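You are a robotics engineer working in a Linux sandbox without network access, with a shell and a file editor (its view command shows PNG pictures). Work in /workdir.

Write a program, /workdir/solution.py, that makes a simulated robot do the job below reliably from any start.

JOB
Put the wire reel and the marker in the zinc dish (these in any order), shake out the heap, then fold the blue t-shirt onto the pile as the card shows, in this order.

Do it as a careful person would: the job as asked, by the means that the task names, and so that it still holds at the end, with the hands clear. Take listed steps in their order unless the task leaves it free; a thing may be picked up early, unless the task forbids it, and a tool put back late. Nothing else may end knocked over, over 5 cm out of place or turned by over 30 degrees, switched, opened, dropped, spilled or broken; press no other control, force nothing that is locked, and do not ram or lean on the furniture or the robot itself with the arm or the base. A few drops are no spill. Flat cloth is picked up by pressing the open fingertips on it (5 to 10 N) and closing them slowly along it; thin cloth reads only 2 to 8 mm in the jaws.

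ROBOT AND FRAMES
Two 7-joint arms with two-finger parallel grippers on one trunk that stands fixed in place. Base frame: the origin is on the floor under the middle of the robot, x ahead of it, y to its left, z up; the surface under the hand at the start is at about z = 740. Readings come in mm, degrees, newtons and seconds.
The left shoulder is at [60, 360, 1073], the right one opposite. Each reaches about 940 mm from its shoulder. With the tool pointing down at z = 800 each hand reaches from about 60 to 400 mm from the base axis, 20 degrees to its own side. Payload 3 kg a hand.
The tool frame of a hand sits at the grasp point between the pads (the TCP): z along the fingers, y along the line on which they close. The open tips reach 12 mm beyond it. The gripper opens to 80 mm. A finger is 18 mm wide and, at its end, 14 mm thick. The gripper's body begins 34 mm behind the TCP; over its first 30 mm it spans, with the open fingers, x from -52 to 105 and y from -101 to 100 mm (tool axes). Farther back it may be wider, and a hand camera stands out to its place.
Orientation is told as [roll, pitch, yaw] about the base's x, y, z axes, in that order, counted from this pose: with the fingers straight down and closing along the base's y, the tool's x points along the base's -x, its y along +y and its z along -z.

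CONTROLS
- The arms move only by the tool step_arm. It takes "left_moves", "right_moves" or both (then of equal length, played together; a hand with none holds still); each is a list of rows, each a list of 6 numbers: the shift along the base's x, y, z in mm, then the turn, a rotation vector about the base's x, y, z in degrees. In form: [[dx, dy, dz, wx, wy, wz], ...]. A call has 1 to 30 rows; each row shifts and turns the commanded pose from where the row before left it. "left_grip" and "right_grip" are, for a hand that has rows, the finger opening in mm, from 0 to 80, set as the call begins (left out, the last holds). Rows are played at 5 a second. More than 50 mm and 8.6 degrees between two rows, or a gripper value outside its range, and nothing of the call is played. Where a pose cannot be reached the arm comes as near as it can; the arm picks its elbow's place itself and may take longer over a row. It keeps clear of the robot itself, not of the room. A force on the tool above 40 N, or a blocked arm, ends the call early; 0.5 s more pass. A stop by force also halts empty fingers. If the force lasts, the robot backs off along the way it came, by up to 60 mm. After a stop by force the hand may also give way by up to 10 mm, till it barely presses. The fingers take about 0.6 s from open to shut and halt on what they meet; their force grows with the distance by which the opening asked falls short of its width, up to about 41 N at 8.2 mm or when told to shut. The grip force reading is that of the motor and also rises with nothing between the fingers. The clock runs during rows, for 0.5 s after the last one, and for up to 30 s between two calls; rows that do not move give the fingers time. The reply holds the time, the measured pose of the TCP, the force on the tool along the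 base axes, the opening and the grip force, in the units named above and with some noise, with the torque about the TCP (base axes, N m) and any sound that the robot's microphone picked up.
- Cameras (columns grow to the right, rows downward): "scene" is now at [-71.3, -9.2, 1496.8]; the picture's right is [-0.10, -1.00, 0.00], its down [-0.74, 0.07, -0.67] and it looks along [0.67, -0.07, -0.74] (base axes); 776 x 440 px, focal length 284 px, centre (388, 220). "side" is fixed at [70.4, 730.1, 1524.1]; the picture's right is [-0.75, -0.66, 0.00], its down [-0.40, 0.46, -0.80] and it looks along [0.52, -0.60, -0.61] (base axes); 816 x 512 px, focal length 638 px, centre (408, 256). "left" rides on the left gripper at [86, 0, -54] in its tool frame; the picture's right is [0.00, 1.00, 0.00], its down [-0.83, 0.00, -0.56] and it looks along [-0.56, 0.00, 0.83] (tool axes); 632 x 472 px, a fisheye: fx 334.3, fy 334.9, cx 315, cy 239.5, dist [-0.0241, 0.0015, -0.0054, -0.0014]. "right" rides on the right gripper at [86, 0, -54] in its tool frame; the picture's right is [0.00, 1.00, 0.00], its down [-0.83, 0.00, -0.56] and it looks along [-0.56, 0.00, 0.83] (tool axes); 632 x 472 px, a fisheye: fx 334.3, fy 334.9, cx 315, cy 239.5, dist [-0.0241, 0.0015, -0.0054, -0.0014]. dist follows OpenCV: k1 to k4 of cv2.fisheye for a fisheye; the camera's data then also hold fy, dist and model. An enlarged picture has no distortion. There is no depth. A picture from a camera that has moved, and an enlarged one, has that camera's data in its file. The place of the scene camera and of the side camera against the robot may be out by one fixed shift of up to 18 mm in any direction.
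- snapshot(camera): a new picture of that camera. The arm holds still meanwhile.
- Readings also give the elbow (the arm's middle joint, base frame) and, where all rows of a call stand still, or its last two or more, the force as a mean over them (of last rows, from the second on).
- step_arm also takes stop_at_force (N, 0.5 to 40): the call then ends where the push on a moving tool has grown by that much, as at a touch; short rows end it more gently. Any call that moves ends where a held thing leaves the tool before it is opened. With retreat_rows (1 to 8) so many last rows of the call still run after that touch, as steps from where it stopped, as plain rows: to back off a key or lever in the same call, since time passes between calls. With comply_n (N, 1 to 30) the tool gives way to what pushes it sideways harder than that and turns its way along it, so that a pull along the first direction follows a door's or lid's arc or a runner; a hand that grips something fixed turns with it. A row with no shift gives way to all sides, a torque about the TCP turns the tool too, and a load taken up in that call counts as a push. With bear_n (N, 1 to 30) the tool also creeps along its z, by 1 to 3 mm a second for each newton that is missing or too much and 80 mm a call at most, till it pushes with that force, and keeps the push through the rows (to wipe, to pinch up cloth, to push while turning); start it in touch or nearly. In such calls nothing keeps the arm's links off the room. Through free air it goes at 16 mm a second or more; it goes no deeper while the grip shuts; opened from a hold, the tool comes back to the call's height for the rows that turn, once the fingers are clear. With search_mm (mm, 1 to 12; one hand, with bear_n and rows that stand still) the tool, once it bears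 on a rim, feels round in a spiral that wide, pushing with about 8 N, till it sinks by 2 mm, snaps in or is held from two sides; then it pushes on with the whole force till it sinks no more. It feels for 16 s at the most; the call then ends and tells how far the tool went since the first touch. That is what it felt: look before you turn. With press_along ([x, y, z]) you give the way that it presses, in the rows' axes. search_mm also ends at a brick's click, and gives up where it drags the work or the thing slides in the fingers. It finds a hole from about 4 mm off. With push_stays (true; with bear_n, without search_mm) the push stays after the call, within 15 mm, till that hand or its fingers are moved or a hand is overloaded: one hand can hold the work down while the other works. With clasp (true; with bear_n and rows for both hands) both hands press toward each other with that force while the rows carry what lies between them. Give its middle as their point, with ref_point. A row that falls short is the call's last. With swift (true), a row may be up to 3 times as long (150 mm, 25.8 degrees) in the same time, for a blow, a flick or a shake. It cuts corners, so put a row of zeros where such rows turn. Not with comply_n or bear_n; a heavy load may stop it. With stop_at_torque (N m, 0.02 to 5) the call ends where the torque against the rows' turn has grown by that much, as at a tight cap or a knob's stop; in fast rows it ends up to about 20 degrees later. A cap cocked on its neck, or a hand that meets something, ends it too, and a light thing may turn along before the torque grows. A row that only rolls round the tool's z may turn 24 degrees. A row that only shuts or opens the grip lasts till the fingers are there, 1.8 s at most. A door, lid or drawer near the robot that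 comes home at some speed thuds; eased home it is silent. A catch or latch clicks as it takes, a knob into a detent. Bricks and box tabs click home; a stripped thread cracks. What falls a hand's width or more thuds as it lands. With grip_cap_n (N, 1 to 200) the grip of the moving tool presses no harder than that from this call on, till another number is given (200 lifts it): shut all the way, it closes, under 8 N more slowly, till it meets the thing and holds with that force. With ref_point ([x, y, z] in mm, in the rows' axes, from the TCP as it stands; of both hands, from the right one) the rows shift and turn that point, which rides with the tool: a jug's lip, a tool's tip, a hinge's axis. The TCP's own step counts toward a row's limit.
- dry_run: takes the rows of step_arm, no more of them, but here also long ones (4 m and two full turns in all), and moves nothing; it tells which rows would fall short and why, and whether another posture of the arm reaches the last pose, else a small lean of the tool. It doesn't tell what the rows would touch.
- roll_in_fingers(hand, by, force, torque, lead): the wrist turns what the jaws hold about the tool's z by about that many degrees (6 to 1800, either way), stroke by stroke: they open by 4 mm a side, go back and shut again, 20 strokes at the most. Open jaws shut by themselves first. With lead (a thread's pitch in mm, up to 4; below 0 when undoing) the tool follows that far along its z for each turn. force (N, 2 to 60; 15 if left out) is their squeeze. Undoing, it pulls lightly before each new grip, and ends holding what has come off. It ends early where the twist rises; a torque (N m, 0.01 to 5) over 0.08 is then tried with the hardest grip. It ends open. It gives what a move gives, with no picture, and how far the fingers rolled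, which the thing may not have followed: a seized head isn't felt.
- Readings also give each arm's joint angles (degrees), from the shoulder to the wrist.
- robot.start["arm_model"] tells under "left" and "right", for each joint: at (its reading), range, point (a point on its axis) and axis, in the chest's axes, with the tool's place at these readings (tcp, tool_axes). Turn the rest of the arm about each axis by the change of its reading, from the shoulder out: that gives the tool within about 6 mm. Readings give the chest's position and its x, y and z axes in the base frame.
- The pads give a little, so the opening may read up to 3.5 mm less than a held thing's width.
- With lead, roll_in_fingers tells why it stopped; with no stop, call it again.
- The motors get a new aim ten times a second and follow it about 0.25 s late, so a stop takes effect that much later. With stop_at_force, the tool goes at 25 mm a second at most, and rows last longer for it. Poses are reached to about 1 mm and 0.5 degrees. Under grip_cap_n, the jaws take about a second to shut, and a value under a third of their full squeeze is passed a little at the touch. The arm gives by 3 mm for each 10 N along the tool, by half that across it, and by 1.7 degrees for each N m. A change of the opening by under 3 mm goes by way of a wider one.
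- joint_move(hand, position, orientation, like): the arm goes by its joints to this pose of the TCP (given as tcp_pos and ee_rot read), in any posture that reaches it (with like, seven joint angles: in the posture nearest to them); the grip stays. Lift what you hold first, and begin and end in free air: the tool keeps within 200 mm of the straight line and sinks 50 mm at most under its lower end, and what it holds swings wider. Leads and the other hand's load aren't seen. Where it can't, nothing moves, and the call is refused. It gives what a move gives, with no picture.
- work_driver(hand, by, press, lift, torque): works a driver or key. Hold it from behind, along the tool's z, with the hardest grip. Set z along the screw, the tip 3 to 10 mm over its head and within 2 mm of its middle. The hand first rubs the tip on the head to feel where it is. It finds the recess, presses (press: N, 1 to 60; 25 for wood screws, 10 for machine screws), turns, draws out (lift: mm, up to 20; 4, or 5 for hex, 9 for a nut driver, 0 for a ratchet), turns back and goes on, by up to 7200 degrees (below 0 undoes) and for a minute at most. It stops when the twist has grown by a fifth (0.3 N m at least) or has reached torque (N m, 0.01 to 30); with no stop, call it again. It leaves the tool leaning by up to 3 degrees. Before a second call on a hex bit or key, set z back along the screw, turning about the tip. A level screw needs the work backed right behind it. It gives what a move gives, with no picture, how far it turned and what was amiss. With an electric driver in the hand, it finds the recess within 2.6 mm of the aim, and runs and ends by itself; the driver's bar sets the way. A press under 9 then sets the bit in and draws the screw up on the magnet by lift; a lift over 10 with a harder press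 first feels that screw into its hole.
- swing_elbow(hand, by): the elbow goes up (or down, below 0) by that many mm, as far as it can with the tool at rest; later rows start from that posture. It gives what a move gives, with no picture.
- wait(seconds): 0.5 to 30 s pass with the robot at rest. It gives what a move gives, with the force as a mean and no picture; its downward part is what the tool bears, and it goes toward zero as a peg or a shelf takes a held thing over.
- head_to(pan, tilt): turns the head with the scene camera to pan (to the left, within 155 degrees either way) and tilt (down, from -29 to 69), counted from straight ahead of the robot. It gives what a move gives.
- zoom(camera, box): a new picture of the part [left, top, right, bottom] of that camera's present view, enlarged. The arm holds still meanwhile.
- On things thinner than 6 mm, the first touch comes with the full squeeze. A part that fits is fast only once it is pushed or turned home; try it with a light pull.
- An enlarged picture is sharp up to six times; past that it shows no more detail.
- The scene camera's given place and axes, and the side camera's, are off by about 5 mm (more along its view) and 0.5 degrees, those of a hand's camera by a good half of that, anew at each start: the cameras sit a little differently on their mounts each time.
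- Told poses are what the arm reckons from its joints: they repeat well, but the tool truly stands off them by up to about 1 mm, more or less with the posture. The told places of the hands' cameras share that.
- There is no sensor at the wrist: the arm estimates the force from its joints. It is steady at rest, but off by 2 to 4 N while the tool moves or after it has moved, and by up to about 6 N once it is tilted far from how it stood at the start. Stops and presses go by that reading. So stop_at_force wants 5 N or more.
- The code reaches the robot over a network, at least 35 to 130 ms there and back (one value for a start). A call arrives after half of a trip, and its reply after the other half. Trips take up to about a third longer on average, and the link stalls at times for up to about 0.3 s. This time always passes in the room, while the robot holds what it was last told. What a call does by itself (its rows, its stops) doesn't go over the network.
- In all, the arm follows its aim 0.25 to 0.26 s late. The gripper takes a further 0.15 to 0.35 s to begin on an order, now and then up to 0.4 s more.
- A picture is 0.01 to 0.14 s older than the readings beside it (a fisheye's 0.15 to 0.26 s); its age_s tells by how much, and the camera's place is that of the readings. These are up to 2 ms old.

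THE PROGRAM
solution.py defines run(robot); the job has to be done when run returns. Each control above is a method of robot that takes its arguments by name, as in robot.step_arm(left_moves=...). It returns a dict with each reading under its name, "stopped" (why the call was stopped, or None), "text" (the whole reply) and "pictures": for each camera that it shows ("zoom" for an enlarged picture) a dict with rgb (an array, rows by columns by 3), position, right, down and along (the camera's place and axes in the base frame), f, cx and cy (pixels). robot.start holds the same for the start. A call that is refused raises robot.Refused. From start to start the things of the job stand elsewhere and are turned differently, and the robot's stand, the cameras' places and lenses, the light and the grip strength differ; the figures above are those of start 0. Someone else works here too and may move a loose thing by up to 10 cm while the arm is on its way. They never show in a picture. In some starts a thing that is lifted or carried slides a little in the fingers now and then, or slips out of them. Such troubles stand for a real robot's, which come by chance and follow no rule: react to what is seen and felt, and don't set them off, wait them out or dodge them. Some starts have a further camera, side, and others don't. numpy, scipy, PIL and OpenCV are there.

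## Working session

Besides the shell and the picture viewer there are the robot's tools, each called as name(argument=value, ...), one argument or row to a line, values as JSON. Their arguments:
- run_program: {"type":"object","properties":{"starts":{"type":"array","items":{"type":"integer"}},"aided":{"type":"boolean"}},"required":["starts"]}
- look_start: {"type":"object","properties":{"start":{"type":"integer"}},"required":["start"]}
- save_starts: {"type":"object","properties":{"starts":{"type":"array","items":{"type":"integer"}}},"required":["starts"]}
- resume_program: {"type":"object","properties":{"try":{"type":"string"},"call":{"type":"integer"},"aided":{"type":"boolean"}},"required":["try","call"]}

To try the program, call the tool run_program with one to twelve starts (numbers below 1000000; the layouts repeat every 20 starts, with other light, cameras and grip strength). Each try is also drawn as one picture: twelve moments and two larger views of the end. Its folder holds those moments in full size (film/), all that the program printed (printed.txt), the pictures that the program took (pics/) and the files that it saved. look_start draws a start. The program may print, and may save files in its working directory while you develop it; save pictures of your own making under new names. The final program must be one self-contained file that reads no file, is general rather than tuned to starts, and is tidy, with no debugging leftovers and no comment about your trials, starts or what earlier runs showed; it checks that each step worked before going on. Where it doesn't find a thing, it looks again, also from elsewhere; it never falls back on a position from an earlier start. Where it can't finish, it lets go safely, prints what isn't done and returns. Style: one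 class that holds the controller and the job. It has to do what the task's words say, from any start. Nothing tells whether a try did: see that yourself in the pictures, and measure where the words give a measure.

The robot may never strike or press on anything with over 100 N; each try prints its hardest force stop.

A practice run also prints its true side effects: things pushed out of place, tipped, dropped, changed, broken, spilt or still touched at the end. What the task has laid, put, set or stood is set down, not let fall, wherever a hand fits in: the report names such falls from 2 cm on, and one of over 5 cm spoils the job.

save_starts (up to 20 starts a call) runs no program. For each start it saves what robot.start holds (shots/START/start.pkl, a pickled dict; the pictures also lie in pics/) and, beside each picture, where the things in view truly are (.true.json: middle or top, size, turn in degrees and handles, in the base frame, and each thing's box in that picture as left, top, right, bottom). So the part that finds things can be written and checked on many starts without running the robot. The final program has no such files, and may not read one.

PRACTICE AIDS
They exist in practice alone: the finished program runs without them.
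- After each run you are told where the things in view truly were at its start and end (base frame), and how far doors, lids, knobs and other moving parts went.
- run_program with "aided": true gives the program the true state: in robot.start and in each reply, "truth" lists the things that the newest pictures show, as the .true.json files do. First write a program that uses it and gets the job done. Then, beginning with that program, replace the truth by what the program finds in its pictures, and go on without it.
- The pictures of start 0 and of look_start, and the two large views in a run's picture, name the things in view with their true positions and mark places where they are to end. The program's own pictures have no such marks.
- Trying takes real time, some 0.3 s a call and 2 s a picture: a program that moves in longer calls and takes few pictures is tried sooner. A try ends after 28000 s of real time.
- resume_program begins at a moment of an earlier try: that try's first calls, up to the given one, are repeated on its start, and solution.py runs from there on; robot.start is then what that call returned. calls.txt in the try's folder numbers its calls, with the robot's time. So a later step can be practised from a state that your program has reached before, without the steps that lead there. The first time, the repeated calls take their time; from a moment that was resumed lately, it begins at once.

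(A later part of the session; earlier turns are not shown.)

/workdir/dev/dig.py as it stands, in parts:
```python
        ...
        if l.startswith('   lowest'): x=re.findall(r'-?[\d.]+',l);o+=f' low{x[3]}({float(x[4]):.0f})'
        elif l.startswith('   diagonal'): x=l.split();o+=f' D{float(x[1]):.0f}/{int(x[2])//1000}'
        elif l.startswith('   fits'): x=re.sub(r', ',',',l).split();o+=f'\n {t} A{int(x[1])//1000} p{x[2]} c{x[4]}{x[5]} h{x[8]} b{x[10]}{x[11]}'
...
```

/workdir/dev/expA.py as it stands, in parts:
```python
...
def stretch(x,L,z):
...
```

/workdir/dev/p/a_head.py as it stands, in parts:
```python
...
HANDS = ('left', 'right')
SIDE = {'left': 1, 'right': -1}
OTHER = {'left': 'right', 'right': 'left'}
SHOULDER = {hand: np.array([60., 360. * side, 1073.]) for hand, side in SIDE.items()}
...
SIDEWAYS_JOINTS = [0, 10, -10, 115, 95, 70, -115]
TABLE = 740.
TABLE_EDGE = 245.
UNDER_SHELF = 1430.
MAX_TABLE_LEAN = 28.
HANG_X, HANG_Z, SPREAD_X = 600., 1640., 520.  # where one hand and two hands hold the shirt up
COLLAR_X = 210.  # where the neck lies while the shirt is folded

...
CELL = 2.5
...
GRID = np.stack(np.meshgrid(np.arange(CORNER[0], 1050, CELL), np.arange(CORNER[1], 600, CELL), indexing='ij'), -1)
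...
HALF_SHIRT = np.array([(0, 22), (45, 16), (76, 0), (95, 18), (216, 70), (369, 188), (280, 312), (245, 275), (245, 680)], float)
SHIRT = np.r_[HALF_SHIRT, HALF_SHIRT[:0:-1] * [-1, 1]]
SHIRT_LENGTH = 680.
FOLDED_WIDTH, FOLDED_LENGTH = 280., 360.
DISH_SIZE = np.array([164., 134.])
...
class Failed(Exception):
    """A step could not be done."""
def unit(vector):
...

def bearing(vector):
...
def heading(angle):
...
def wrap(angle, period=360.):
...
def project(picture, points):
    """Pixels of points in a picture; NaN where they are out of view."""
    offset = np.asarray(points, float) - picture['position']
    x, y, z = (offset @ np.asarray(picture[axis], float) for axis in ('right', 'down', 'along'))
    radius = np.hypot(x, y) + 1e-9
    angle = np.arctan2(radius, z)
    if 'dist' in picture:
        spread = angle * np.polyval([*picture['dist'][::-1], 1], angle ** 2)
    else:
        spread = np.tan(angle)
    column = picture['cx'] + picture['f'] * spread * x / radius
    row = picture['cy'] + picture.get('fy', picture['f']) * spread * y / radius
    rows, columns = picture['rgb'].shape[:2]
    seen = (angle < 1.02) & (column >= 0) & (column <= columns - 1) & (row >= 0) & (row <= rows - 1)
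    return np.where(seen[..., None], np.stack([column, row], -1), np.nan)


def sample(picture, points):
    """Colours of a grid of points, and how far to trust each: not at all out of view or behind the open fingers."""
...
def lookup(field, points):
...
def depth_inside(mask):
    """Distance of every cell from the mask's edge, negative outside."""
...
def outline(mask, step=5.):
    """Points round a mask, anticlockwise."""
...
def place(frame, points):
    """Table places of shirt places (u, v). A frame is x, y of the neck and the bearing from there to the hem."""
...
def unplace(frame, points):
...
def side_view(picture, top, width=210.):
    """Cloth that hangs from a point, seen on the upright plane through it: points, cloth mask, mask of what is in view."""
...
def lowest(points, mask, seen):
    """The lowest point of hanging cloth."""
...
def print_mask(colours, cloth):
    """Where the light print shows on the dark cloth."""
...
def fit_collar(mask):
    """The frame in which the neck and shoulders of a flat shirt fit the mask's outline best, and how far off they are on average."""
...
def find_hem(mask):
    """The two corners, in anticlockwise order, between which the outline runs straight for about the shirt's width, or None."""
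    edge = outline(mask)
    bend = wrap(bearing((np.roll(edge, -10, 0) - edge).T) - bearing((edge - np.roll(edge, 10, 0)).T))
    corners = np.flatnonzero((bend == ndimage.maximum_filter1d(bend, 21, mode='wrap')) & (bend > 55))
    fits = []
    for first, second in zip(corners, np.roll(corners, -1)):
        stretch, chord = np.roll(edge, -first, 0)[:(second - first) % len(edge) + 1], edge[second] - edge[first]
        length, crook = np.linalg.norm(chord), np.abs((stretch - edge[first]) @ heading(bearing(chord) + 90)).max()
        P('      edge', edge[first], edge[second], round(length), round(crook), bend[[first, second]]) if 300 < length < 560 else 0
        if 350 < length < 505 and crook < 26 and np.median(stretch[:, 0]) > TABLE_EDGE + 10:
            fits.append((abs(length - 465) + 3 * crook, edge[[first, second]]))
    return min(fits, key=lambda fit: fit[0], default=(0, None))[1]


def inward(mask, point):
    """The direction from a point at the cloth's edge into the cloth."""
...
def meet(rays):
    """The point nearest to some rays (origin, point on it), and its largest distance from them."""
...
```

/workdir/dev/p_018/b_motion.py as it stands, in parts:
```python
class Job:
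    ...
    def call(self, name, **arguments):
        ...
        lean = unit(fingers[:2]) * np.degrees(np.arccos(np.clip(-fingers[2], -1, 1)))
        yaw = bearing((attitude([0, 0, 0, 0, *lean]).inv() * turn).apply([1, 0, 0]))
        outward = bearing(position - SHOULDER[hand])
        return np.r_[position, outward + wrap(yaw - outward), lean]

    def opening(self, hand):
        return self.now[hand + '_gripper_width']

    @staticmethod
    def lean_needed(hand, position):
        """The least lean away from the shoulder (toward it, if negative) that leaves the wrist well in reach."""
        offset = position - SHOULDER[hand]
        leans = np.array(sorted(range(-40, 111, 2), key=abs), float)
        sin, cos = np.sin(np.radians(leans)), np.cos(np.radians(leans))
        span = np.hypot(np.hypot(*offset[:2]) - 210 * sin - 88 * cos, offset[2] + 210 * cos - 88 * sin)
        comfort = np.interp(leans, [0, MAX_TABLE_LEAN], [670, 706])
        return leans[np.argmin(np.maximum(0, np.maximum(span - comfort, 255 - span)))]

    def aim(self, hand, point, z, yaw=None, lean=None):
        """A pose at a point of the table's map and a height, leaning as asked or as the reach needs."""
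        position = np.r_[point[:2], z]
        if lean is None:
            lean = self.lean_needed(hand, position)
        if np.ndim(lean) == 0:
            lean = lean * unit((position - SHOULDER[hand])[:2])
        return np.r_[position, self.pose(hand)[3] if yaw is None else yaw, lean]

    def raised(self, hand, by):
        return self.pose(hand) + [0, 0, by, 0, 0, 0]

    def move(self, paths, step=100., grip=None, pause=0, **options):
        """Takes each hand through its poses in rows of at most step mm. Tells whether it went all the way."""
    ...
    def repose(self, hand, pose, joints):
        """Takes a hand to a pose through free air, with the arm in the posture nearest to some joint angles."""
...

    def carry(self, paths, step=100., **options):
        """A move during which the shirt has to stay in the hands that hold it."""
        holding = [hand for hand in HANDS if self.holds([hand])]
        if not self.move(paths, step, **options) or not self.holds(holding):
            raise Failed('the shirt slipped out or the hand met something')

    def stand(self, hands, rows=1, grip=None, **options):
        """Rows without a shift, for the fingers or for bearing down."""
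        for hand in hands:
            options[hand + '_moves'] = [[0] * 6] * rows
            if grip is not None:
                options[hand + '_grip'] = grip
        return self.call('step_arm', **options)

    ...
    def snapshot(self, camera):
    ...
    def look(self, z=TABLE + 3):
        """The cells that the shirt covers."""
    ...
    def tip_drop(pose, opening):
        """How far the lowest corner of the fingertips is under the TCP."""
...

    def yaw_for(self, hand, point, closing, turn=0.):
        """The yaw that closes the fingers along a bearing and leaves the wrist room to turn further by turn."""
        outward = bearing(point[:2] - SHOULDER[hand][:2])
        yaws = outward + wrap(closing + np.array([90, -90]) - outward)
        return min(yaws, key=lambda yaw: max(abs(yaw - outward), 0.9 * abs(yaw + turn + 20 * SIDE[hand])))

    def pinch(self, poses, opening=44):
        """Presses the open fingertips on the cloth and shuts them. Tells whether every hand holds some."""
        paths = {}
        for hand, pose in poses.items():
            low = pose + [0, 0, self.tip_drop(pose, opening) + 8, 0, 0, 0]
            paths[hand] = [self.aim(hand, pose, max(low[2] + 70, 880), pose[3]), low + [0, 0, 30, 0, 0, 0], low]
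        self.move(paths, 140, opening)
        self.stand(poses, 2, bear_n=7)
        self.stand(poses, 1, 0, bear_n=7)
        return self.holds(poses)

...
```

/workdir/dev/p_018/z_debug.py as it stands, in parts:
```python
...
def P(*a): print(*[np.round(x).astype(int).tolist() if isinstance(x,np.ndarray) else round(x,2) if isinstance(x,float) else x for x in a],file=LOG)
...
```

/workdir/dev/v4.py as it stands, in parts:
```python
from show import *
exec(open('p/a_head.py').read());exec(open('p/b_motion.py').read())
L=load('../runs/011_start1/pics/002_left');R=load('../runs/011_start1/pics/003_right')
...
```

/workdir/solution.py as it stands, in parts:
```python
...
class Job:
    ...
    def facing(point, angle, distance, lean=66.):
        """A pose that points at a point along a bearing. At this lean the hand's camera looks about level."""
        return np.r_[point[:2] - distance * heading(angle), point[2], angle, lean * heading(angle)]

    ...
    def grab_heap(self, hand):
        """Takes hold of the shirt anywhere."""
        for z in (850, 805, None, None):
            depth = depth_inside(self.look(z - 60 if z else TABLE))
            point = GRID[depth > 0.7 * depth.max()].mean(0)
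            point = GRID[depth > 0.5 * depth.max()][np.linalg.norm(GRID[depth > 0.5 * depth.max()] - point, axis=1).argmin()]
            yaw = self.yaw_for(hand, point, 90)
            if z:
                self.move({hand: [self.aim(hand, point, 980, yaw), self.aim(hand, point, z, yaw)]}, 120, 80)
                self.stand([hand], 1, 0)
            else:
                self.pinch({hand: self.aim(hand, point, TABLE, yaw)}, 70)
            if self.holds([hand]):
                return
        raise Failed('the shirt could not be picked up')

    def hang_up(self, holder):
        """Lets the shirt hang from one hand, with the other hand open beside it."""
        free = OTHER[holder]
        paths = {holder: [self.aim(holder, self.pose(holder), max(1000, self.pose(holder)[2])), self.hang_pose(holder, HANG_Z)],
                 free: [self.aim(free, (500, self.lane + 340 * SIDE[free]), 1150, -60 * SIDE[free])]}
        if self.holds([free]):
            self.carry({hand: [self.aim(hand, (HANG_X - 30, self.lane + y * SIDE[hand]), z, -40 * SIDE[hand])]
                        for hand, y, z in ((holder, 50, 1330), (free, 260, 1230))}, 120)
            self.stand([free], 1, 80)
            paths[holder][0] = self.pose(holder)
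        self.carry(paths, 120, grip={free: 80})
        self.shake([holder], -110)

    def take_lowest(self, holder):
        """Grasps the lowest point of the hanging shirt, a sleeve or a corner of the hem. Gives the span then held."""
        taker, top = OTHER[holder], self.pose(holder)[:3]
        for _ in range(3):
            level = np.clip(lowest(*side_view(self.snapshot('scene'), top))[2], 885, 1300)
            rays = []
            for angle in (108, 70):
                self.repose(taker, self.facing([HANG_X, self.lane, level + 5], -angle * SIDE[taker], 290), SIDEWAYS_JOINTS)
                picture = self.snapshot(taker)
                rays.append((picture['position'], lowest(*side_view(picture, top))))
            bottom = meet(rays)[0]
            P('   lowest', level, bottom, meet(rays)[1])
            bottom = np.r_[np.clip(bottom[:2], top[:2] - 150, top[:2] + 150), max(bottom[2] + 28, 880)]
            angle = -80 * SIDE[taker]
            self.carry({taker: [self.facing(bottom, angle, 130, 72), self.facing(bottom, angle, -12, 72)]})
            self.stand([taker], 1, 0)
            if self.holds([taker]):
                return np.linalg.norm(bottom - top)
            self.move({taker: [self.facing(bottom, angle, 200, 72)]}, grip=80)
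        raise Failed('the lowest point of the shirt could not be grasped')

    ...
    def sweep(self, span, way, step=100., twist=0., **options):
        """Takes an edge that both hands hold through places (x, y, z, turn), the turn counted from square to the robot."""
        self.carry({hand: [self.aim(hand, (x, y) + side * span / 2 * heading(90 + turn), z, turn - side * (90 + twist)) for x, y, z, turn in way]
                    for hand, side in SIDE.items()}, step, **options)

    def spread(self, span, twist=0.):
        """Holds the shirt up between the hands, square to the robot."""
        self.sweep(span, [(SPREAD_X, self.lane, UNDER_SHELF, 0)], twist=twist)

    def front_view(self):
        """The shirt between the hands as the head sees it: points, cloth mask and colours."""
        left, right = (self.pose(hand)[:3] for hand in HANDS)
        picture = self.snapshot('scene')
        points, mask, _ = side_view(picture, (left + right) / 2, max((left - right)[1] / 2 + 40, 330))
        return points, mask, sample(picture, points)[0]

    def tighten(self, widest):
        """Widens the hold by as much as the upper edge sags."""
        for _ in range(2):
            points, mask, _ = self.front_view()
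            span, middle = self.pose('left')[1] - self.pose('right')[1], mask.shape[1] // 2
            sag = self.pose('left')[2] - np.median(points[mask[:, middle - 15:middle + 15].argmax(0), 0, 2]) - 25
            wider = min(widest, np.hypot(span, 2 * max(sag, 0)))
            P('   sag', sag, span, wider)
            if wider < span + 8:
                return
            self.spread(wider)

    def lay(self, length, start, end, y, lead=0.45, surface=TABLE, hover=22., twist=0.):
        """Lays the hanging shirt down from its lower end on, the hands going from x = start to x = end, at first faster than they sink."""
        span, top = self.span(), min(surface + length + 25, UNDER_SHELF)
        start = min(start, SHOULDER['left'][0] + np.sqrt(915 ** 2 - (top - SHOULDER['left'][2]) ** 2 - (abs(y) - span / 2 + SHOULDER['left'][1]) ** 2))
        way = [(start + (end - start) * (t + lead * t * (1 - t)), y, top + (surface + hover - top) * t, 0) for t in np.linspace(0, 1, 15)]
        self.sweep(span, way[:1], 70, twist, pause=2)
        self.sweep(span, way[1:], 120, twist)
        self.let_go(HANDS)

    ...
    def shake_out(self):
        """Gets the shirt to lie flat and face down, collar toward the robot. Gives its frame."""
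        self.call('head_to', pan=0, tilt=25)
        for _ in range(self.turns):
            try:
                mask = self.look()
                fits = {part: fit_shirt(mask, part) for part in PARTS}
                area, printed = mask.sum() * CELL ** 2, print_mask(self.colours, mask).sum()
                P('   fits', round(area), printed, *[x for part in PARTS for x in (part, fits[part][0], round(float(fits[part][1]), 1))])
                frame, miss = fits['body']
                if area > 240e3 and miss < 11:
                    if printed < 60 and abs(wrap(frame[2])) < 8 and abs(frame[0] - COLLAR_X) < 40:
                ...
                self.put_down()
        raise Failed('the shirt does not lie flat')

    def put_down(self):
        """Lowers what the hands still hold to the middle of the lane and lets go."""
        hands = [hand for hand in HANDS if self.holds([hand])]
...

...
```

View /workdir/dev/out/a.png

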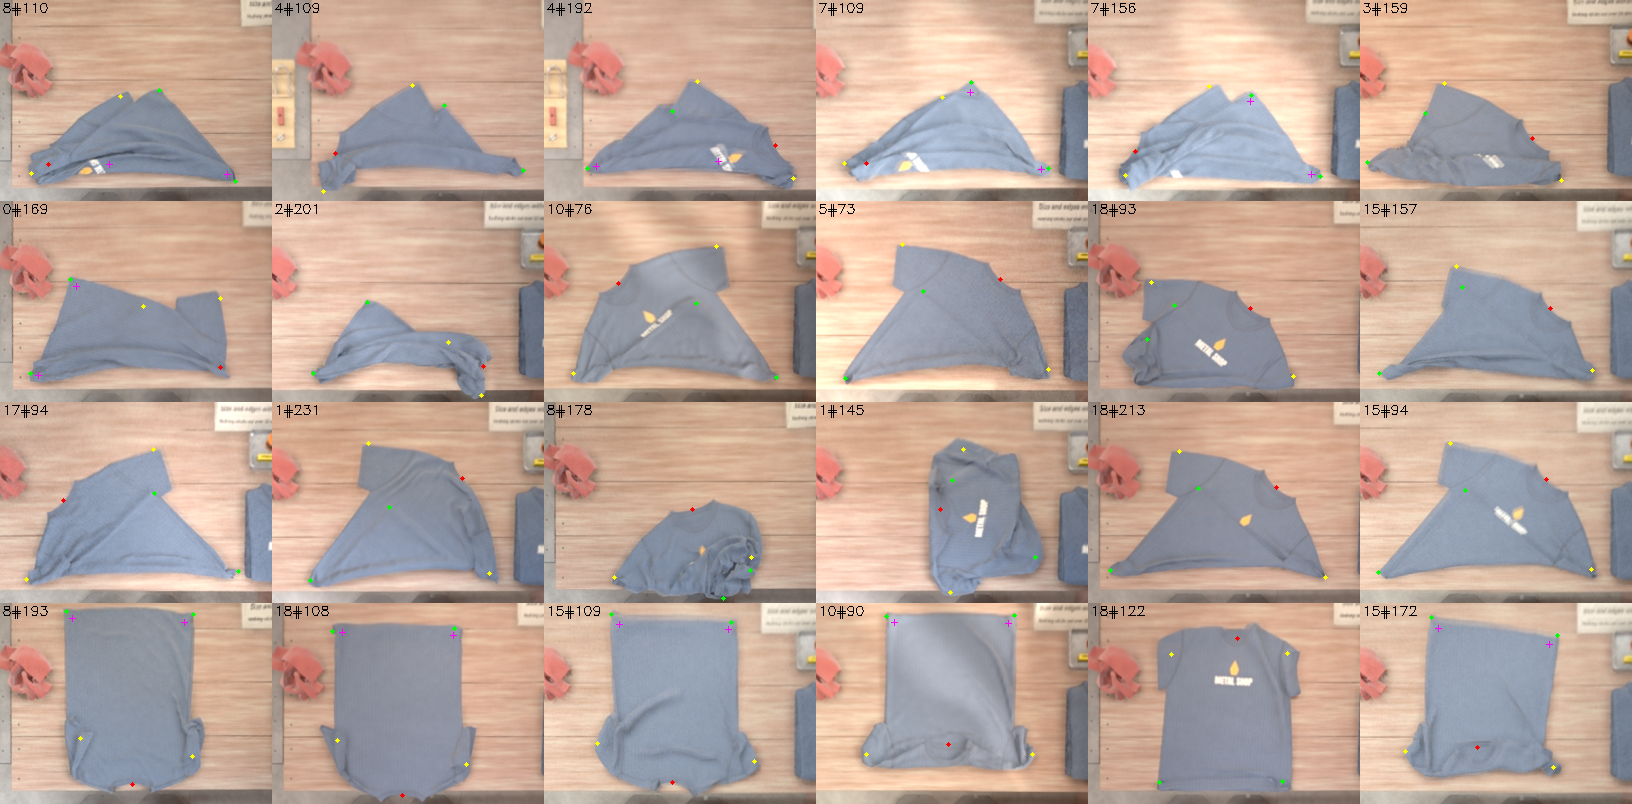

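```bash
cd /workdir/dev; python3 - <<'E'
s=open('p/a_head.py').read()
a=s.index("        P('      edge'");b=s.index("    return min(fits, key=lambda fit: fit[0], default=(0, None))[1]\n\n\ndef inward")
s=s[:a]+'''        if 330 < length < 490 and crook < 21 and bend[first] + bend[second] > 145 and stretch[:, 0].max() > TABLE_EDGE + 230:
            fits.append((abs(length - 450) + 3 * crook, edge[[first, second]]))
'''+s[b:]
s=s.replace("COLLAR_X = 210.  # where the neck lies while the shirt is folded","COLLAR_X = 180.  # where the neck lies while the shirt is folded, just over the table's edge")
s=s.replace("SHIRT_LENGTH = 680.","SHIRT_LENGTH, HALF_WIDTH = 670., 236.")
s=s.replace("FOLDED_WIDTH, FOLDED_LENGTH = 280., 360.","FOLDED_WIDTH, FOLDED_LENGTH = 278., 364.")
open('p/a_head.py','w').write(s)

s=open('p/b_motion.py').read()
a=s.index("    @staticmethod\n    def lean_needed");b=s.index("    def aim(")
s=s[:a]+'''    @staticmethod
    def strain(hand, position, leans):
        """For each lean (x, y) of the tool at a position, by how much the wrist is too far from the shoulder or too near it."""
        angles = np.linalg.norm(leans, axis=1) + 1e-9
        fingers = np.c_[leans * (np.sin(np.radians(angles)) / angles)[:, None], -np.cos(np.radians(angles))]
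        flange = position - 210 * fingers - SHOULDER[hand]
        span = np.hypot((flange * fingers).sum(1), np.linalg.norm(np.cross(flange, fingers), axis=1) - 88)
        return np.maximum(0, np.maximum(span - np.interp(angles, [0, MAX_TABLE_LEAN], [680, 706]), 255 - span))

    def lean_needed(self, hand, position):
        """The least lean away from the shoulder (toward it, if negative) that leaves the wrist well in reach."""
        leans = np.array(sorted(range(-40, 111, 2), key=abs), float)
        return leans[self.strain(hand, position, np.outer(leans, unit((position - SHOULDER[hand])[:2]))).argmin()]

'''+s[b:]
a=s.index("    def carry(");b=s.index("    def stand(")
s=s[:a]+'''    def mind_elbow(self, hand):
        """Brings an elbow that has drifted toward the other arm back over the line from the shoulder to the hand."""
        pose = self.pose(hand)
        outward = bearing(pose[:3] - SHOULDER[hand])
        if (self.now[hand + '_elbow'] - SHOULDER[hand])[:2] @ heading(outward - 90 * SIDE[hand]) > 130:
            P('   elbow', hand, self.now[hand + '_elbow'])
            self.repose(hand, pose, [-SIDE[hand] * outward, 15, 0, 135, 0, 30, SIDE[hand] * (pose[3] - outward)])

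    def carry(self, paths, step=100., **options):
        """A move during which the shirt has to stay in the hands that hold it."""
        holding = [hand for hand in HANDS if self.holds([hand])]
        if not (holding and self.move(paths, step, **options) and self.holds(holding)):
            raise Failed('the shirt slipped out or the hand met something')

'''+s[b:]
a=s.index("    def pinch(")
s=s[:a]+'''    def level_pose(self, hand, point, z, yaw):
        """The pose nearest to a yaw and to upright that reaches a point with both fingertips at the same height."""
        turns, leans = (grid.ravel() for grid in np.mgrid[-90:91:10, -34:23:2])
        vectors = (leans * heading(yaw + turns)).T
        best = np.argmin(np.abs(turns) / 3 + np.abs(leans) / 2 + 3 * self.strain(hand, np.r_[point, z], vectors))
        return np.r_[point, z, yaw + turns[best], vectors[best]]

    def press(self, spots, opening, surface=TABLE, force=7):
        """Sets the open fingertips of each hand down at its spot (point, yaw) and bears on them."""
        poses = {hand: self.level_pose(hand, point, surface + 17, yaw) for hand, (point, yaw) in spots.items()}
        afar = [hand for hand, pose in poses.items() if np.linalg.norm((self.pose(hand) - pose)[:3]) > 50]
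        if afar:
            self.move({hand: [self.aim(hand, poses[hand], surface + 150, poses[hand][3])] for hand in afar}, 140, opening)
        for hand in afar:
            self.mind_elbow(hand)
        for pose in poses.values():
            pose[2] = surface + self.tip_drop(pose, opening) + 6
        self.move({hand: [pose + [0, 0, 30, 0, 0, 0], pose] for hand, pose in poses.items()}, 100, opening, pause=0 if afar else 1)
        for _ in range(3):
            self.stand(poses, 3, bear_n=force)
            if all(self.now[hand + '_wrist_force'][2] > 2.5 for hand in poses):
                return

    def pinch(self, spots, opening=40, least=2., surface=TABLE):
        """Pinches up the cloth at a spot (point, yaw, way into the cloth) for each hand. Tells whether all of them hold some."""
        missing = list(spots)
        for tries in range(3):
            self.press({hand: (spots[hand][0] + 8 * tries * spots[hand][2], spots[hand][1]) for hand in missing}, opening + 6 * tries, surface)
            self.stand(missing, 1, 0, bear_n=7)
            missing = [hand for hand in missing if not self.holds([hand], least if tries < 2 else 1.2)]
            if not missing:
                return True
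        self.let_go(spots)
        return False

    def holds(self, hands, least=0.8):
        return all(least < self.opening(hand) < 27 for hand in hands)

    def let_go(self, hands, opening=40):
        """Opens the fingers and draws them out of the cloth."""
        self.stand(hands, 1, opening)
        self.move({hand: [self.aim(hand, self.pose(hand), self.pose(hand)[2] + 90)] for hand in hands})
'''
s=s.replace('''    def yaw_for(self, hand, point, closing, turn=0.):
        """The yaw that closes the fingers along a bearing and leaves the wrist room to turn further by turn."""
        outward = bearing(point[:2] - SHOULDER[hand][:2])
        yaws = outward + wrap(closing + np.array([90, -90]) - outward)
        return min(yaws, key=lambda yaw: max(abs(yaw - outward), 0.9 * abs(yaw + turn + 20 * SIDE[hand])))
''','''    @staticmethod
    def yaw_for(hand, point, closing, near=None):
        """Of the two yaws that close the fingers along a bearing, the one that suits the wrist or is nearer to a given one."""
        if near is None:
            near = 0.6 * bearing(point[:2] - SHOULDER[hand][:2]) - 12 * SIDE[hand]
        return near + wrap(closing + 90 - near, 180)
''')
open('p/b_motion.py','w').write(s)
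E
cat > p/d_unfold.py <<'E'

    # ---- shaking out ----

    @staticmethod
    def facing(point, angle, distance, lean=66.):
        """A pose that points at a point along a bearing. At this lean the hand's camera looks about level."""
        return np.r_[point[:2] - distance * heading(angle), point[2], angle, lean * heading(angle)]

    def shake(self, hands, by=90.):
        ends = {hand: self.aim(hand, self.pose(hand), self.pose(hand)[2] + by) for hand in hands}
        self.carry({hand: [ends[hand], self.pose(hand)] * 2 for hand in hands}, 140)

    def grab(self, mask):
        """Takes hold of a heap by its top, or of a shirt that lies spread by its far corner. Gives the hand that holds it."""
        for z in (850, 805) if mask.sum() * CELL ** 2 < 55e3 else ():
            depth = depth_inside(self.look(z - 60))
            core = GRID[depth > 0.5 * depth.max()]
            point = core[np.linalg.norm(core - GRID[depth > 0.7 * depth.max()].mean(0), axis=1).argmin()]
            hand = HANDS[int(point[1] < self.lane)]
            yaw = self.yaw_for(hand, point, 90)
            self.move({hand: [self.aim(hand, point, 980, yaw)]}, 120, 80)
            self.mind_elbow(hand)
            self.move({hand: [self.aim(hand, point, z, yaw)]})
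            self.stand([hand], 1, 0)
            if self.holds([hand], 2):
                return hand
        for angle in (0, 70, -70):
            mask = self.look()
            edge = outline(mask)
            edge = edge[(edge[:, 0] < 860) & (edge[:, 0] > TABLE_EDGE + 30)]
            if len(edge):
                point = edge[np.argmax(edge @ heading(angle))]
                hand, way = HANDS[int(point[1] < self.lane)], inward(mask, point)
                if self.pinch({hand: (point + 28 * way, self.yaw_for(hand, point, bearing(way)), way)}):
                    return hand
        raise Failed('the shirt could not be picked up')

    def hang_up(self, holder):
        """Lets the shirt hang from one hand, with the other hand open beside it."""
        free, top = OTHER[holder], np.array([HANG_X, self.lane])
        if self.holds([free]):
            self.carry({hand: [self.aim(hand, (HANG_X - 30, self.lane + y * SIDE[hand]), z, -40 * SIDE[hand])]
                        for hand, y, z in ((holder, 50, 1330), (free, 260, 1230))}, 120)
            self.stand([free], 1, 80)
        self.carry({holder: [self.aim(holder, self.pose(holder), max(1000, self.pose(holder)[2])),
                             self.aim(holder, top, HANG_Z, bearing(top - SHOULDER[holder][:2]))],
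                    free: [self.aim(free, (500, self.lane + 340 * SIDE[free]), 1150, -60 * SIDE[free])]}, 120, grip={free: 80})
        self.shake([holder], -110)

    def take_lowest(self, holder):
        """Grasps the lowest point of the hanging shirt, a sleeve or a corner of the hem. Gives the span then held."""
        taker, top = OTHER[holder], self.pose(holder)[:3]
        for approach, above, deep in ((80, self.above, 12), (50, 45, 18), (108, 60, 18), (70, 110, 25)):
            level = np.clip(lowest(*side_view(self.snapshot('scene'), top))[2], 885, 1300)
            rays = []
            for angle in (108, 70):
                self.repose(taker, self.facing([HANG_X, self.lane, level + 5], -angle * SIDE[taker], 290), SIDEWAYS_JOINTS)
                picture = self.snapshot(taker)
                rays.append((picture['position'], lowest(*side_view(picture, top))))
            bottom = meet(rays)[0]
            P('   lowest', level, bottom, meet(rays)[1])
            bottom = np.r_[np.clip(bottom[:2], top[:2] - 150, top[:2] + 150), max(bottom[2] + above, 880)]
            angle = -approach * SIDE[taker]
            self.carry({taker: [self.facing(bottom, angle, 130, 72), self.facing(bottom, angle, -deep, 72)]})
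            self.stand([taker], 1, 0)
            if self.holds([taker], 1.9):
                return np.linalg.norm(bottom - top)
            self.stand([taker], 1, 80)
            self.carry({taker: [self.facing(bottom, angle, 200, 72)]})
        raise Failed('the lowest point of the shirt could not be grasped')

    def span(self):
        return np.linalg.norm((self.pose('left') - self.pose('right'))[:2])

    def sweep(self, span, way, step=100., twist=0., **options):
        """Takes an edge that both hands hold through places (x, y, z, turn), the turn counted from square to the robot.

        A twist turns the cloth between the hands toward the robot."""
        self.carry({hand: [self.aim(hand, (x, y) + side * span / 2 * heading(90 + turn), z, turn - side * (90 + twist)) for x, y, z, turn in way]
                    for hand, side in SIDE.items()}, step, **options)

    def spread(self, span, twist=0.):
        """Holds the shirt up between the hands, square to the robot."""
        self.sweep(span, [(SPREAD_X, self.lane, UNDER_SHELF, 0)], twist=twist)

    def front_view(self):
        """The shirt between the hands as the head sees it: points, cloth mask and colours."""
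        left, right = (self.pose(hand)[:3] for hand in HANDS)
        picture = self.snapshot('scene')
        points, mask, _ = side_view(picture, (left + right) / 2, max((left - right)[1] / 2 + 40, 330))
        return points, mask, sample(picture, points)[0]

    def tighten(self, widest, twist=0.):
        """Widens the hold by as much as the upper edge sags."""
        for _ in range(2):
            points, mask, _ = self.front_view()
            span, middle = self.span(), mask.shape[1] // 2
            sag = self.pose('left')[2] - np.median(points[mask[:, middle - 15:middle + 15].argmax(0), 0, 2]) - 25
            wider = min(widest, np.hypot(span, 2 * max(sag, 0)))
            P('   sag', sag, span, wider)
            if wider < span + 8:
                return
            self.spread(wider, twist)

    def lay(self, start, end, y, top, bottom, lead=0.45, twist=0.):
        """Lays the hanging shirt down from its lower end on, the hands going from x = start to x = end, at first faster than they sink."""
        span = self.span()
        start = min(start, SHOULDER['left'][0] + np.sqrt(915 ** 2 - (top - SHOULDER['left'][2]) ** 2 - (abs(y) - span / 2 + SHOULDER['left'][1]) ** 2))
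        self.sweep(span, [(start, y, max(top, self.pose('left')[2]), 0)], 70, twist, pause=3)
        self.sweep(span, [(start + (end - start) * (t + lead * t * (1 - t)), y, top + (bottom - top) * t, 0) for t in np.linspace(0, 1, 15)], 120, twist)
        self.let_go(HANDS)

    def open_in_air(self, mask):
        """Passes the shirt from lowest point to lowest point till it hangs open between two far corners, shakes it and lays it down."""
        holder = self.grab(mask)
        for _ in range(6):
            self.hang_up(holder)
            span, holder = self.take_lowest(holder), OTHER[holder]
            if span > 580:
                self.spread(span - 10)
                self.tighten(span + 30)
                self.shake(HANDS)
                area = self.front_view()[1].sum() * 9
                P('   diagonal', span, area)
                if area > 105e3:
                    return self.lay(860, 300, self.lane, TABLE + 505, TABLE + 60)
        raise Failed('the shirt does not hang open')

    def pick_up_edge(self, spots, twist):
        """Pinches two spots (point, closing, way into the cloth), the first with the left hand, and holds the shirt up by them."""
        turn = bearing(spots[0][0] - spots[1][0]) - 90
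        if not self.pinch({hand: (point, self.yaw_for(hand, point, closing, 0.8 * turn - 70 * SIDE[hand]), way)
                           for hand, (point, closing, way) in zip(HANDS, spots)}):
            return False
        middle, span = (self.pose('left') + self.pose('right'))[:2] / 2, self.span()
        self.sweep(span - 15, [(*middle, 880, turn), (*(middle + [SPREAD_X, self.lane]) / 2, 1150, turn / 2)], twist=min(twist, 0))
        self.spread(span - 6, twist)
        return True

    def swap_hands(self, twist):
        """Turns the hanging shirt back to front: lays it down sideways and takes the same two spots with the hands the other way round."""
        span, y = self.span(), self.lane + 40
        self.sweep(span, [(520, y - 260, 1350, -45), (520, y - 310, 1130, -80), (520, y - 150, 930, -90), (520, y, TABLE + 22, -90)], 70, min(twist, 0))
        self.let_go(HANDS)
        mask, spots = self.look(), []
        for x in (520 - span / 2, 520 + span / 2):
            edge = outline(mask)
            point = edge[np.linalg.norm((edge - [x, y + 15]) * [2, 1], axis=1).argmin()]
            way = inward(mask, point)
            spots.append((point + 22 * way, bearing(way), way))
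        P('   swap', span, y, spots[0][0], spots[1][0])
        if not self.pick_up_edge(spots, twist):
            raise Failed('the shirt could not be picked up')

    def turn_print(self, toward, twist, widest=0.):
        """Shakes the shirt that both hands hold, and sees to it that its print faces toward the robot or away from it."""
        for _ in range(2):
            if widest:
                self.tighten(widest, twist)
            self.shake(HANDS)
            _, mask, colours = self.front_view()
            P('   hangs', self.span(), mask.sum() * 9, print_mask(colours, mask).sum())
            if (print_mask(colours, mask).sum() > 60) == toward or mask.sum() * 9 < 200e3:
                return
            self.swap_hands(twist)

    def lay_by_hem(self, mask):
        """Takes the shirt by the corners of its hem, if they show, and lays it face down, collar first, away from the robot."""
        corners = find_hem(mask)
        if corners is None:
            return False
        ways = [inward(mask, corner) for corner in corners]
        spots = sorted(((corner + 26 * way, bearing(way), way) for corner, way in zip(corners, ways)), key=lambda spot: -spot[0][1])
        P('   by hem', spots[0][0], spots[1][0])
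        if not self.pick_up_edge(spots, -45):
            return False
        self.turn_print(False, -45, 2 * HALF_WIDTH - 40)
        self.lay(195, COLLAR_X + SHIRT_LENGTH - 8, self.lane, TABLE + SHIRT_LENGTH - 90, TABLE + 24, 0.6, -45)
        return True

    def lay_by_shoulders(self, mask):
        """Takes the shirt by its shoulders, if they show, and lays it face down, hem first, toward the robot."""
        frame, miss = fit_collar(mask)
        P('   collar', frame, miss)
        if miss > 3.8 or mask.sum() * CELL ** 2 < 110e3:
            return False
        hold_u, twist, untwist = self.holding
        hold_v = np.interp(hold_u, *HALF_SHIRT[2:6].T) + 17
        spots = [(place(frame, (side * hold_u, hold_v)), frame[2] - 20 * side, heading(frame[2] - 20 * side)) for side in (1, -1)]
        if not self.pick_up_edge(sorted(spots, key=lambda spot: -spot[0][1]), twist):
            return False
        self.turn_print(True, twist)
        self.lay(940, COLLAR_X + 12 + hold_v, self.lane, TABLE + SHIRT_LENGTH - hold_v + 30, TABLE + 22, twist=untwist)
        return True

    def flat_frame(self, mask):
        """The shirt's frame if it lies flat, face down and with its collar open toward the robot, where it can be folded; else None."""
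        hem = find_hem(mask)
        if hem is None or hem[:, 0].min() < 750 or print_mask(self.colours, mask).sum() > 60:
            return None
        rows = np.flatnonzero((GRID[:, 0, 0] > COLLAR_X + 370) & (GRID[:, 0, 0] < hem[:, 0].min() - 25))
        x, (right, left) = GRID[rows, 0, 0], np.transpose([GRID[0, mask[row], 1][[0, -1]] for row in rows])
        middle = np.polyfit(x, (left + right) / 2, 1)
        frame = np.array([0, middle[1], np.degrees(np.arctan(middle[0]))])
        frame[:2] = place(frame, (0, unplace(frame, hem)[:, 1].mean() + 5 - SHIRT_LENGTH))
        collar = lookup(mask.astype(float), [(TABLE_EDGE + 12, frame[1] + u) for u in range(-100, 101, 20)]).mean()
        skew = wrap(bearing(hem[1] - hem[0]) - 90 - frame[2], 180)
        P('   flat', frame, np.percentile(left - right, [10, 50, 90]), collar, skew)
        if collar > 0.9 and np.percentile(left - right, 15) > 2 * HALF_WIDTH - 28 and abs(skew) < 4.5 and abs(frame[2]) < 5 \
                and -30 < frame[0] - COLLAR_X < 25 and abs(frame[1] - self.lane) < 45:
            return frame
        return None

    def shake_out(self):
        """Gets the shirt to lie flat and face down, collar toward the robot. Gives its frame."""
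        self.call('head_to', pan=0, tilt=25)
        lays = 0
        for _ in range(24):
            try:
                mask = self.look()
                P('   fits', round(mask.sum() * CELL ** 2), print_mask(self.colours, mask).sum())
                frame = self.flat_frame(mask)
                if frame is not None and not self.relay:
                    return frame
                self.relay = self.relay and frame is None
                lays += 1
                if lays > 4 or not (self.lay_by_shoulders(mask) or self.lay_by_hem(mask)):
                    lays = 0
                    self.open_in_air(mask)
            except Failed as trouble:
                print(trouble)
                P('FAILED', trouble)
                self.put_down()
        raise Failed('the shirt does not lie flat')

    def put_down(self):
        """Lowers what the hands still hold to the middle of the lane and lets go."""
        hands = [hand for hand in HANDS if self.holds([hand])]
        if hands:
            high = max(self.pose(hand)[2] for hand in hands) > 1000
            self.move({hand: [self.aim(hand, (x, self.lane + 130 * SIDE[hand]), z) for x, z in [(720, 1300)] * int(high) + [(450, 850)]] for hand in hands})
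            self.let_go(hands, 80)
E
```

```text
(no output)
```

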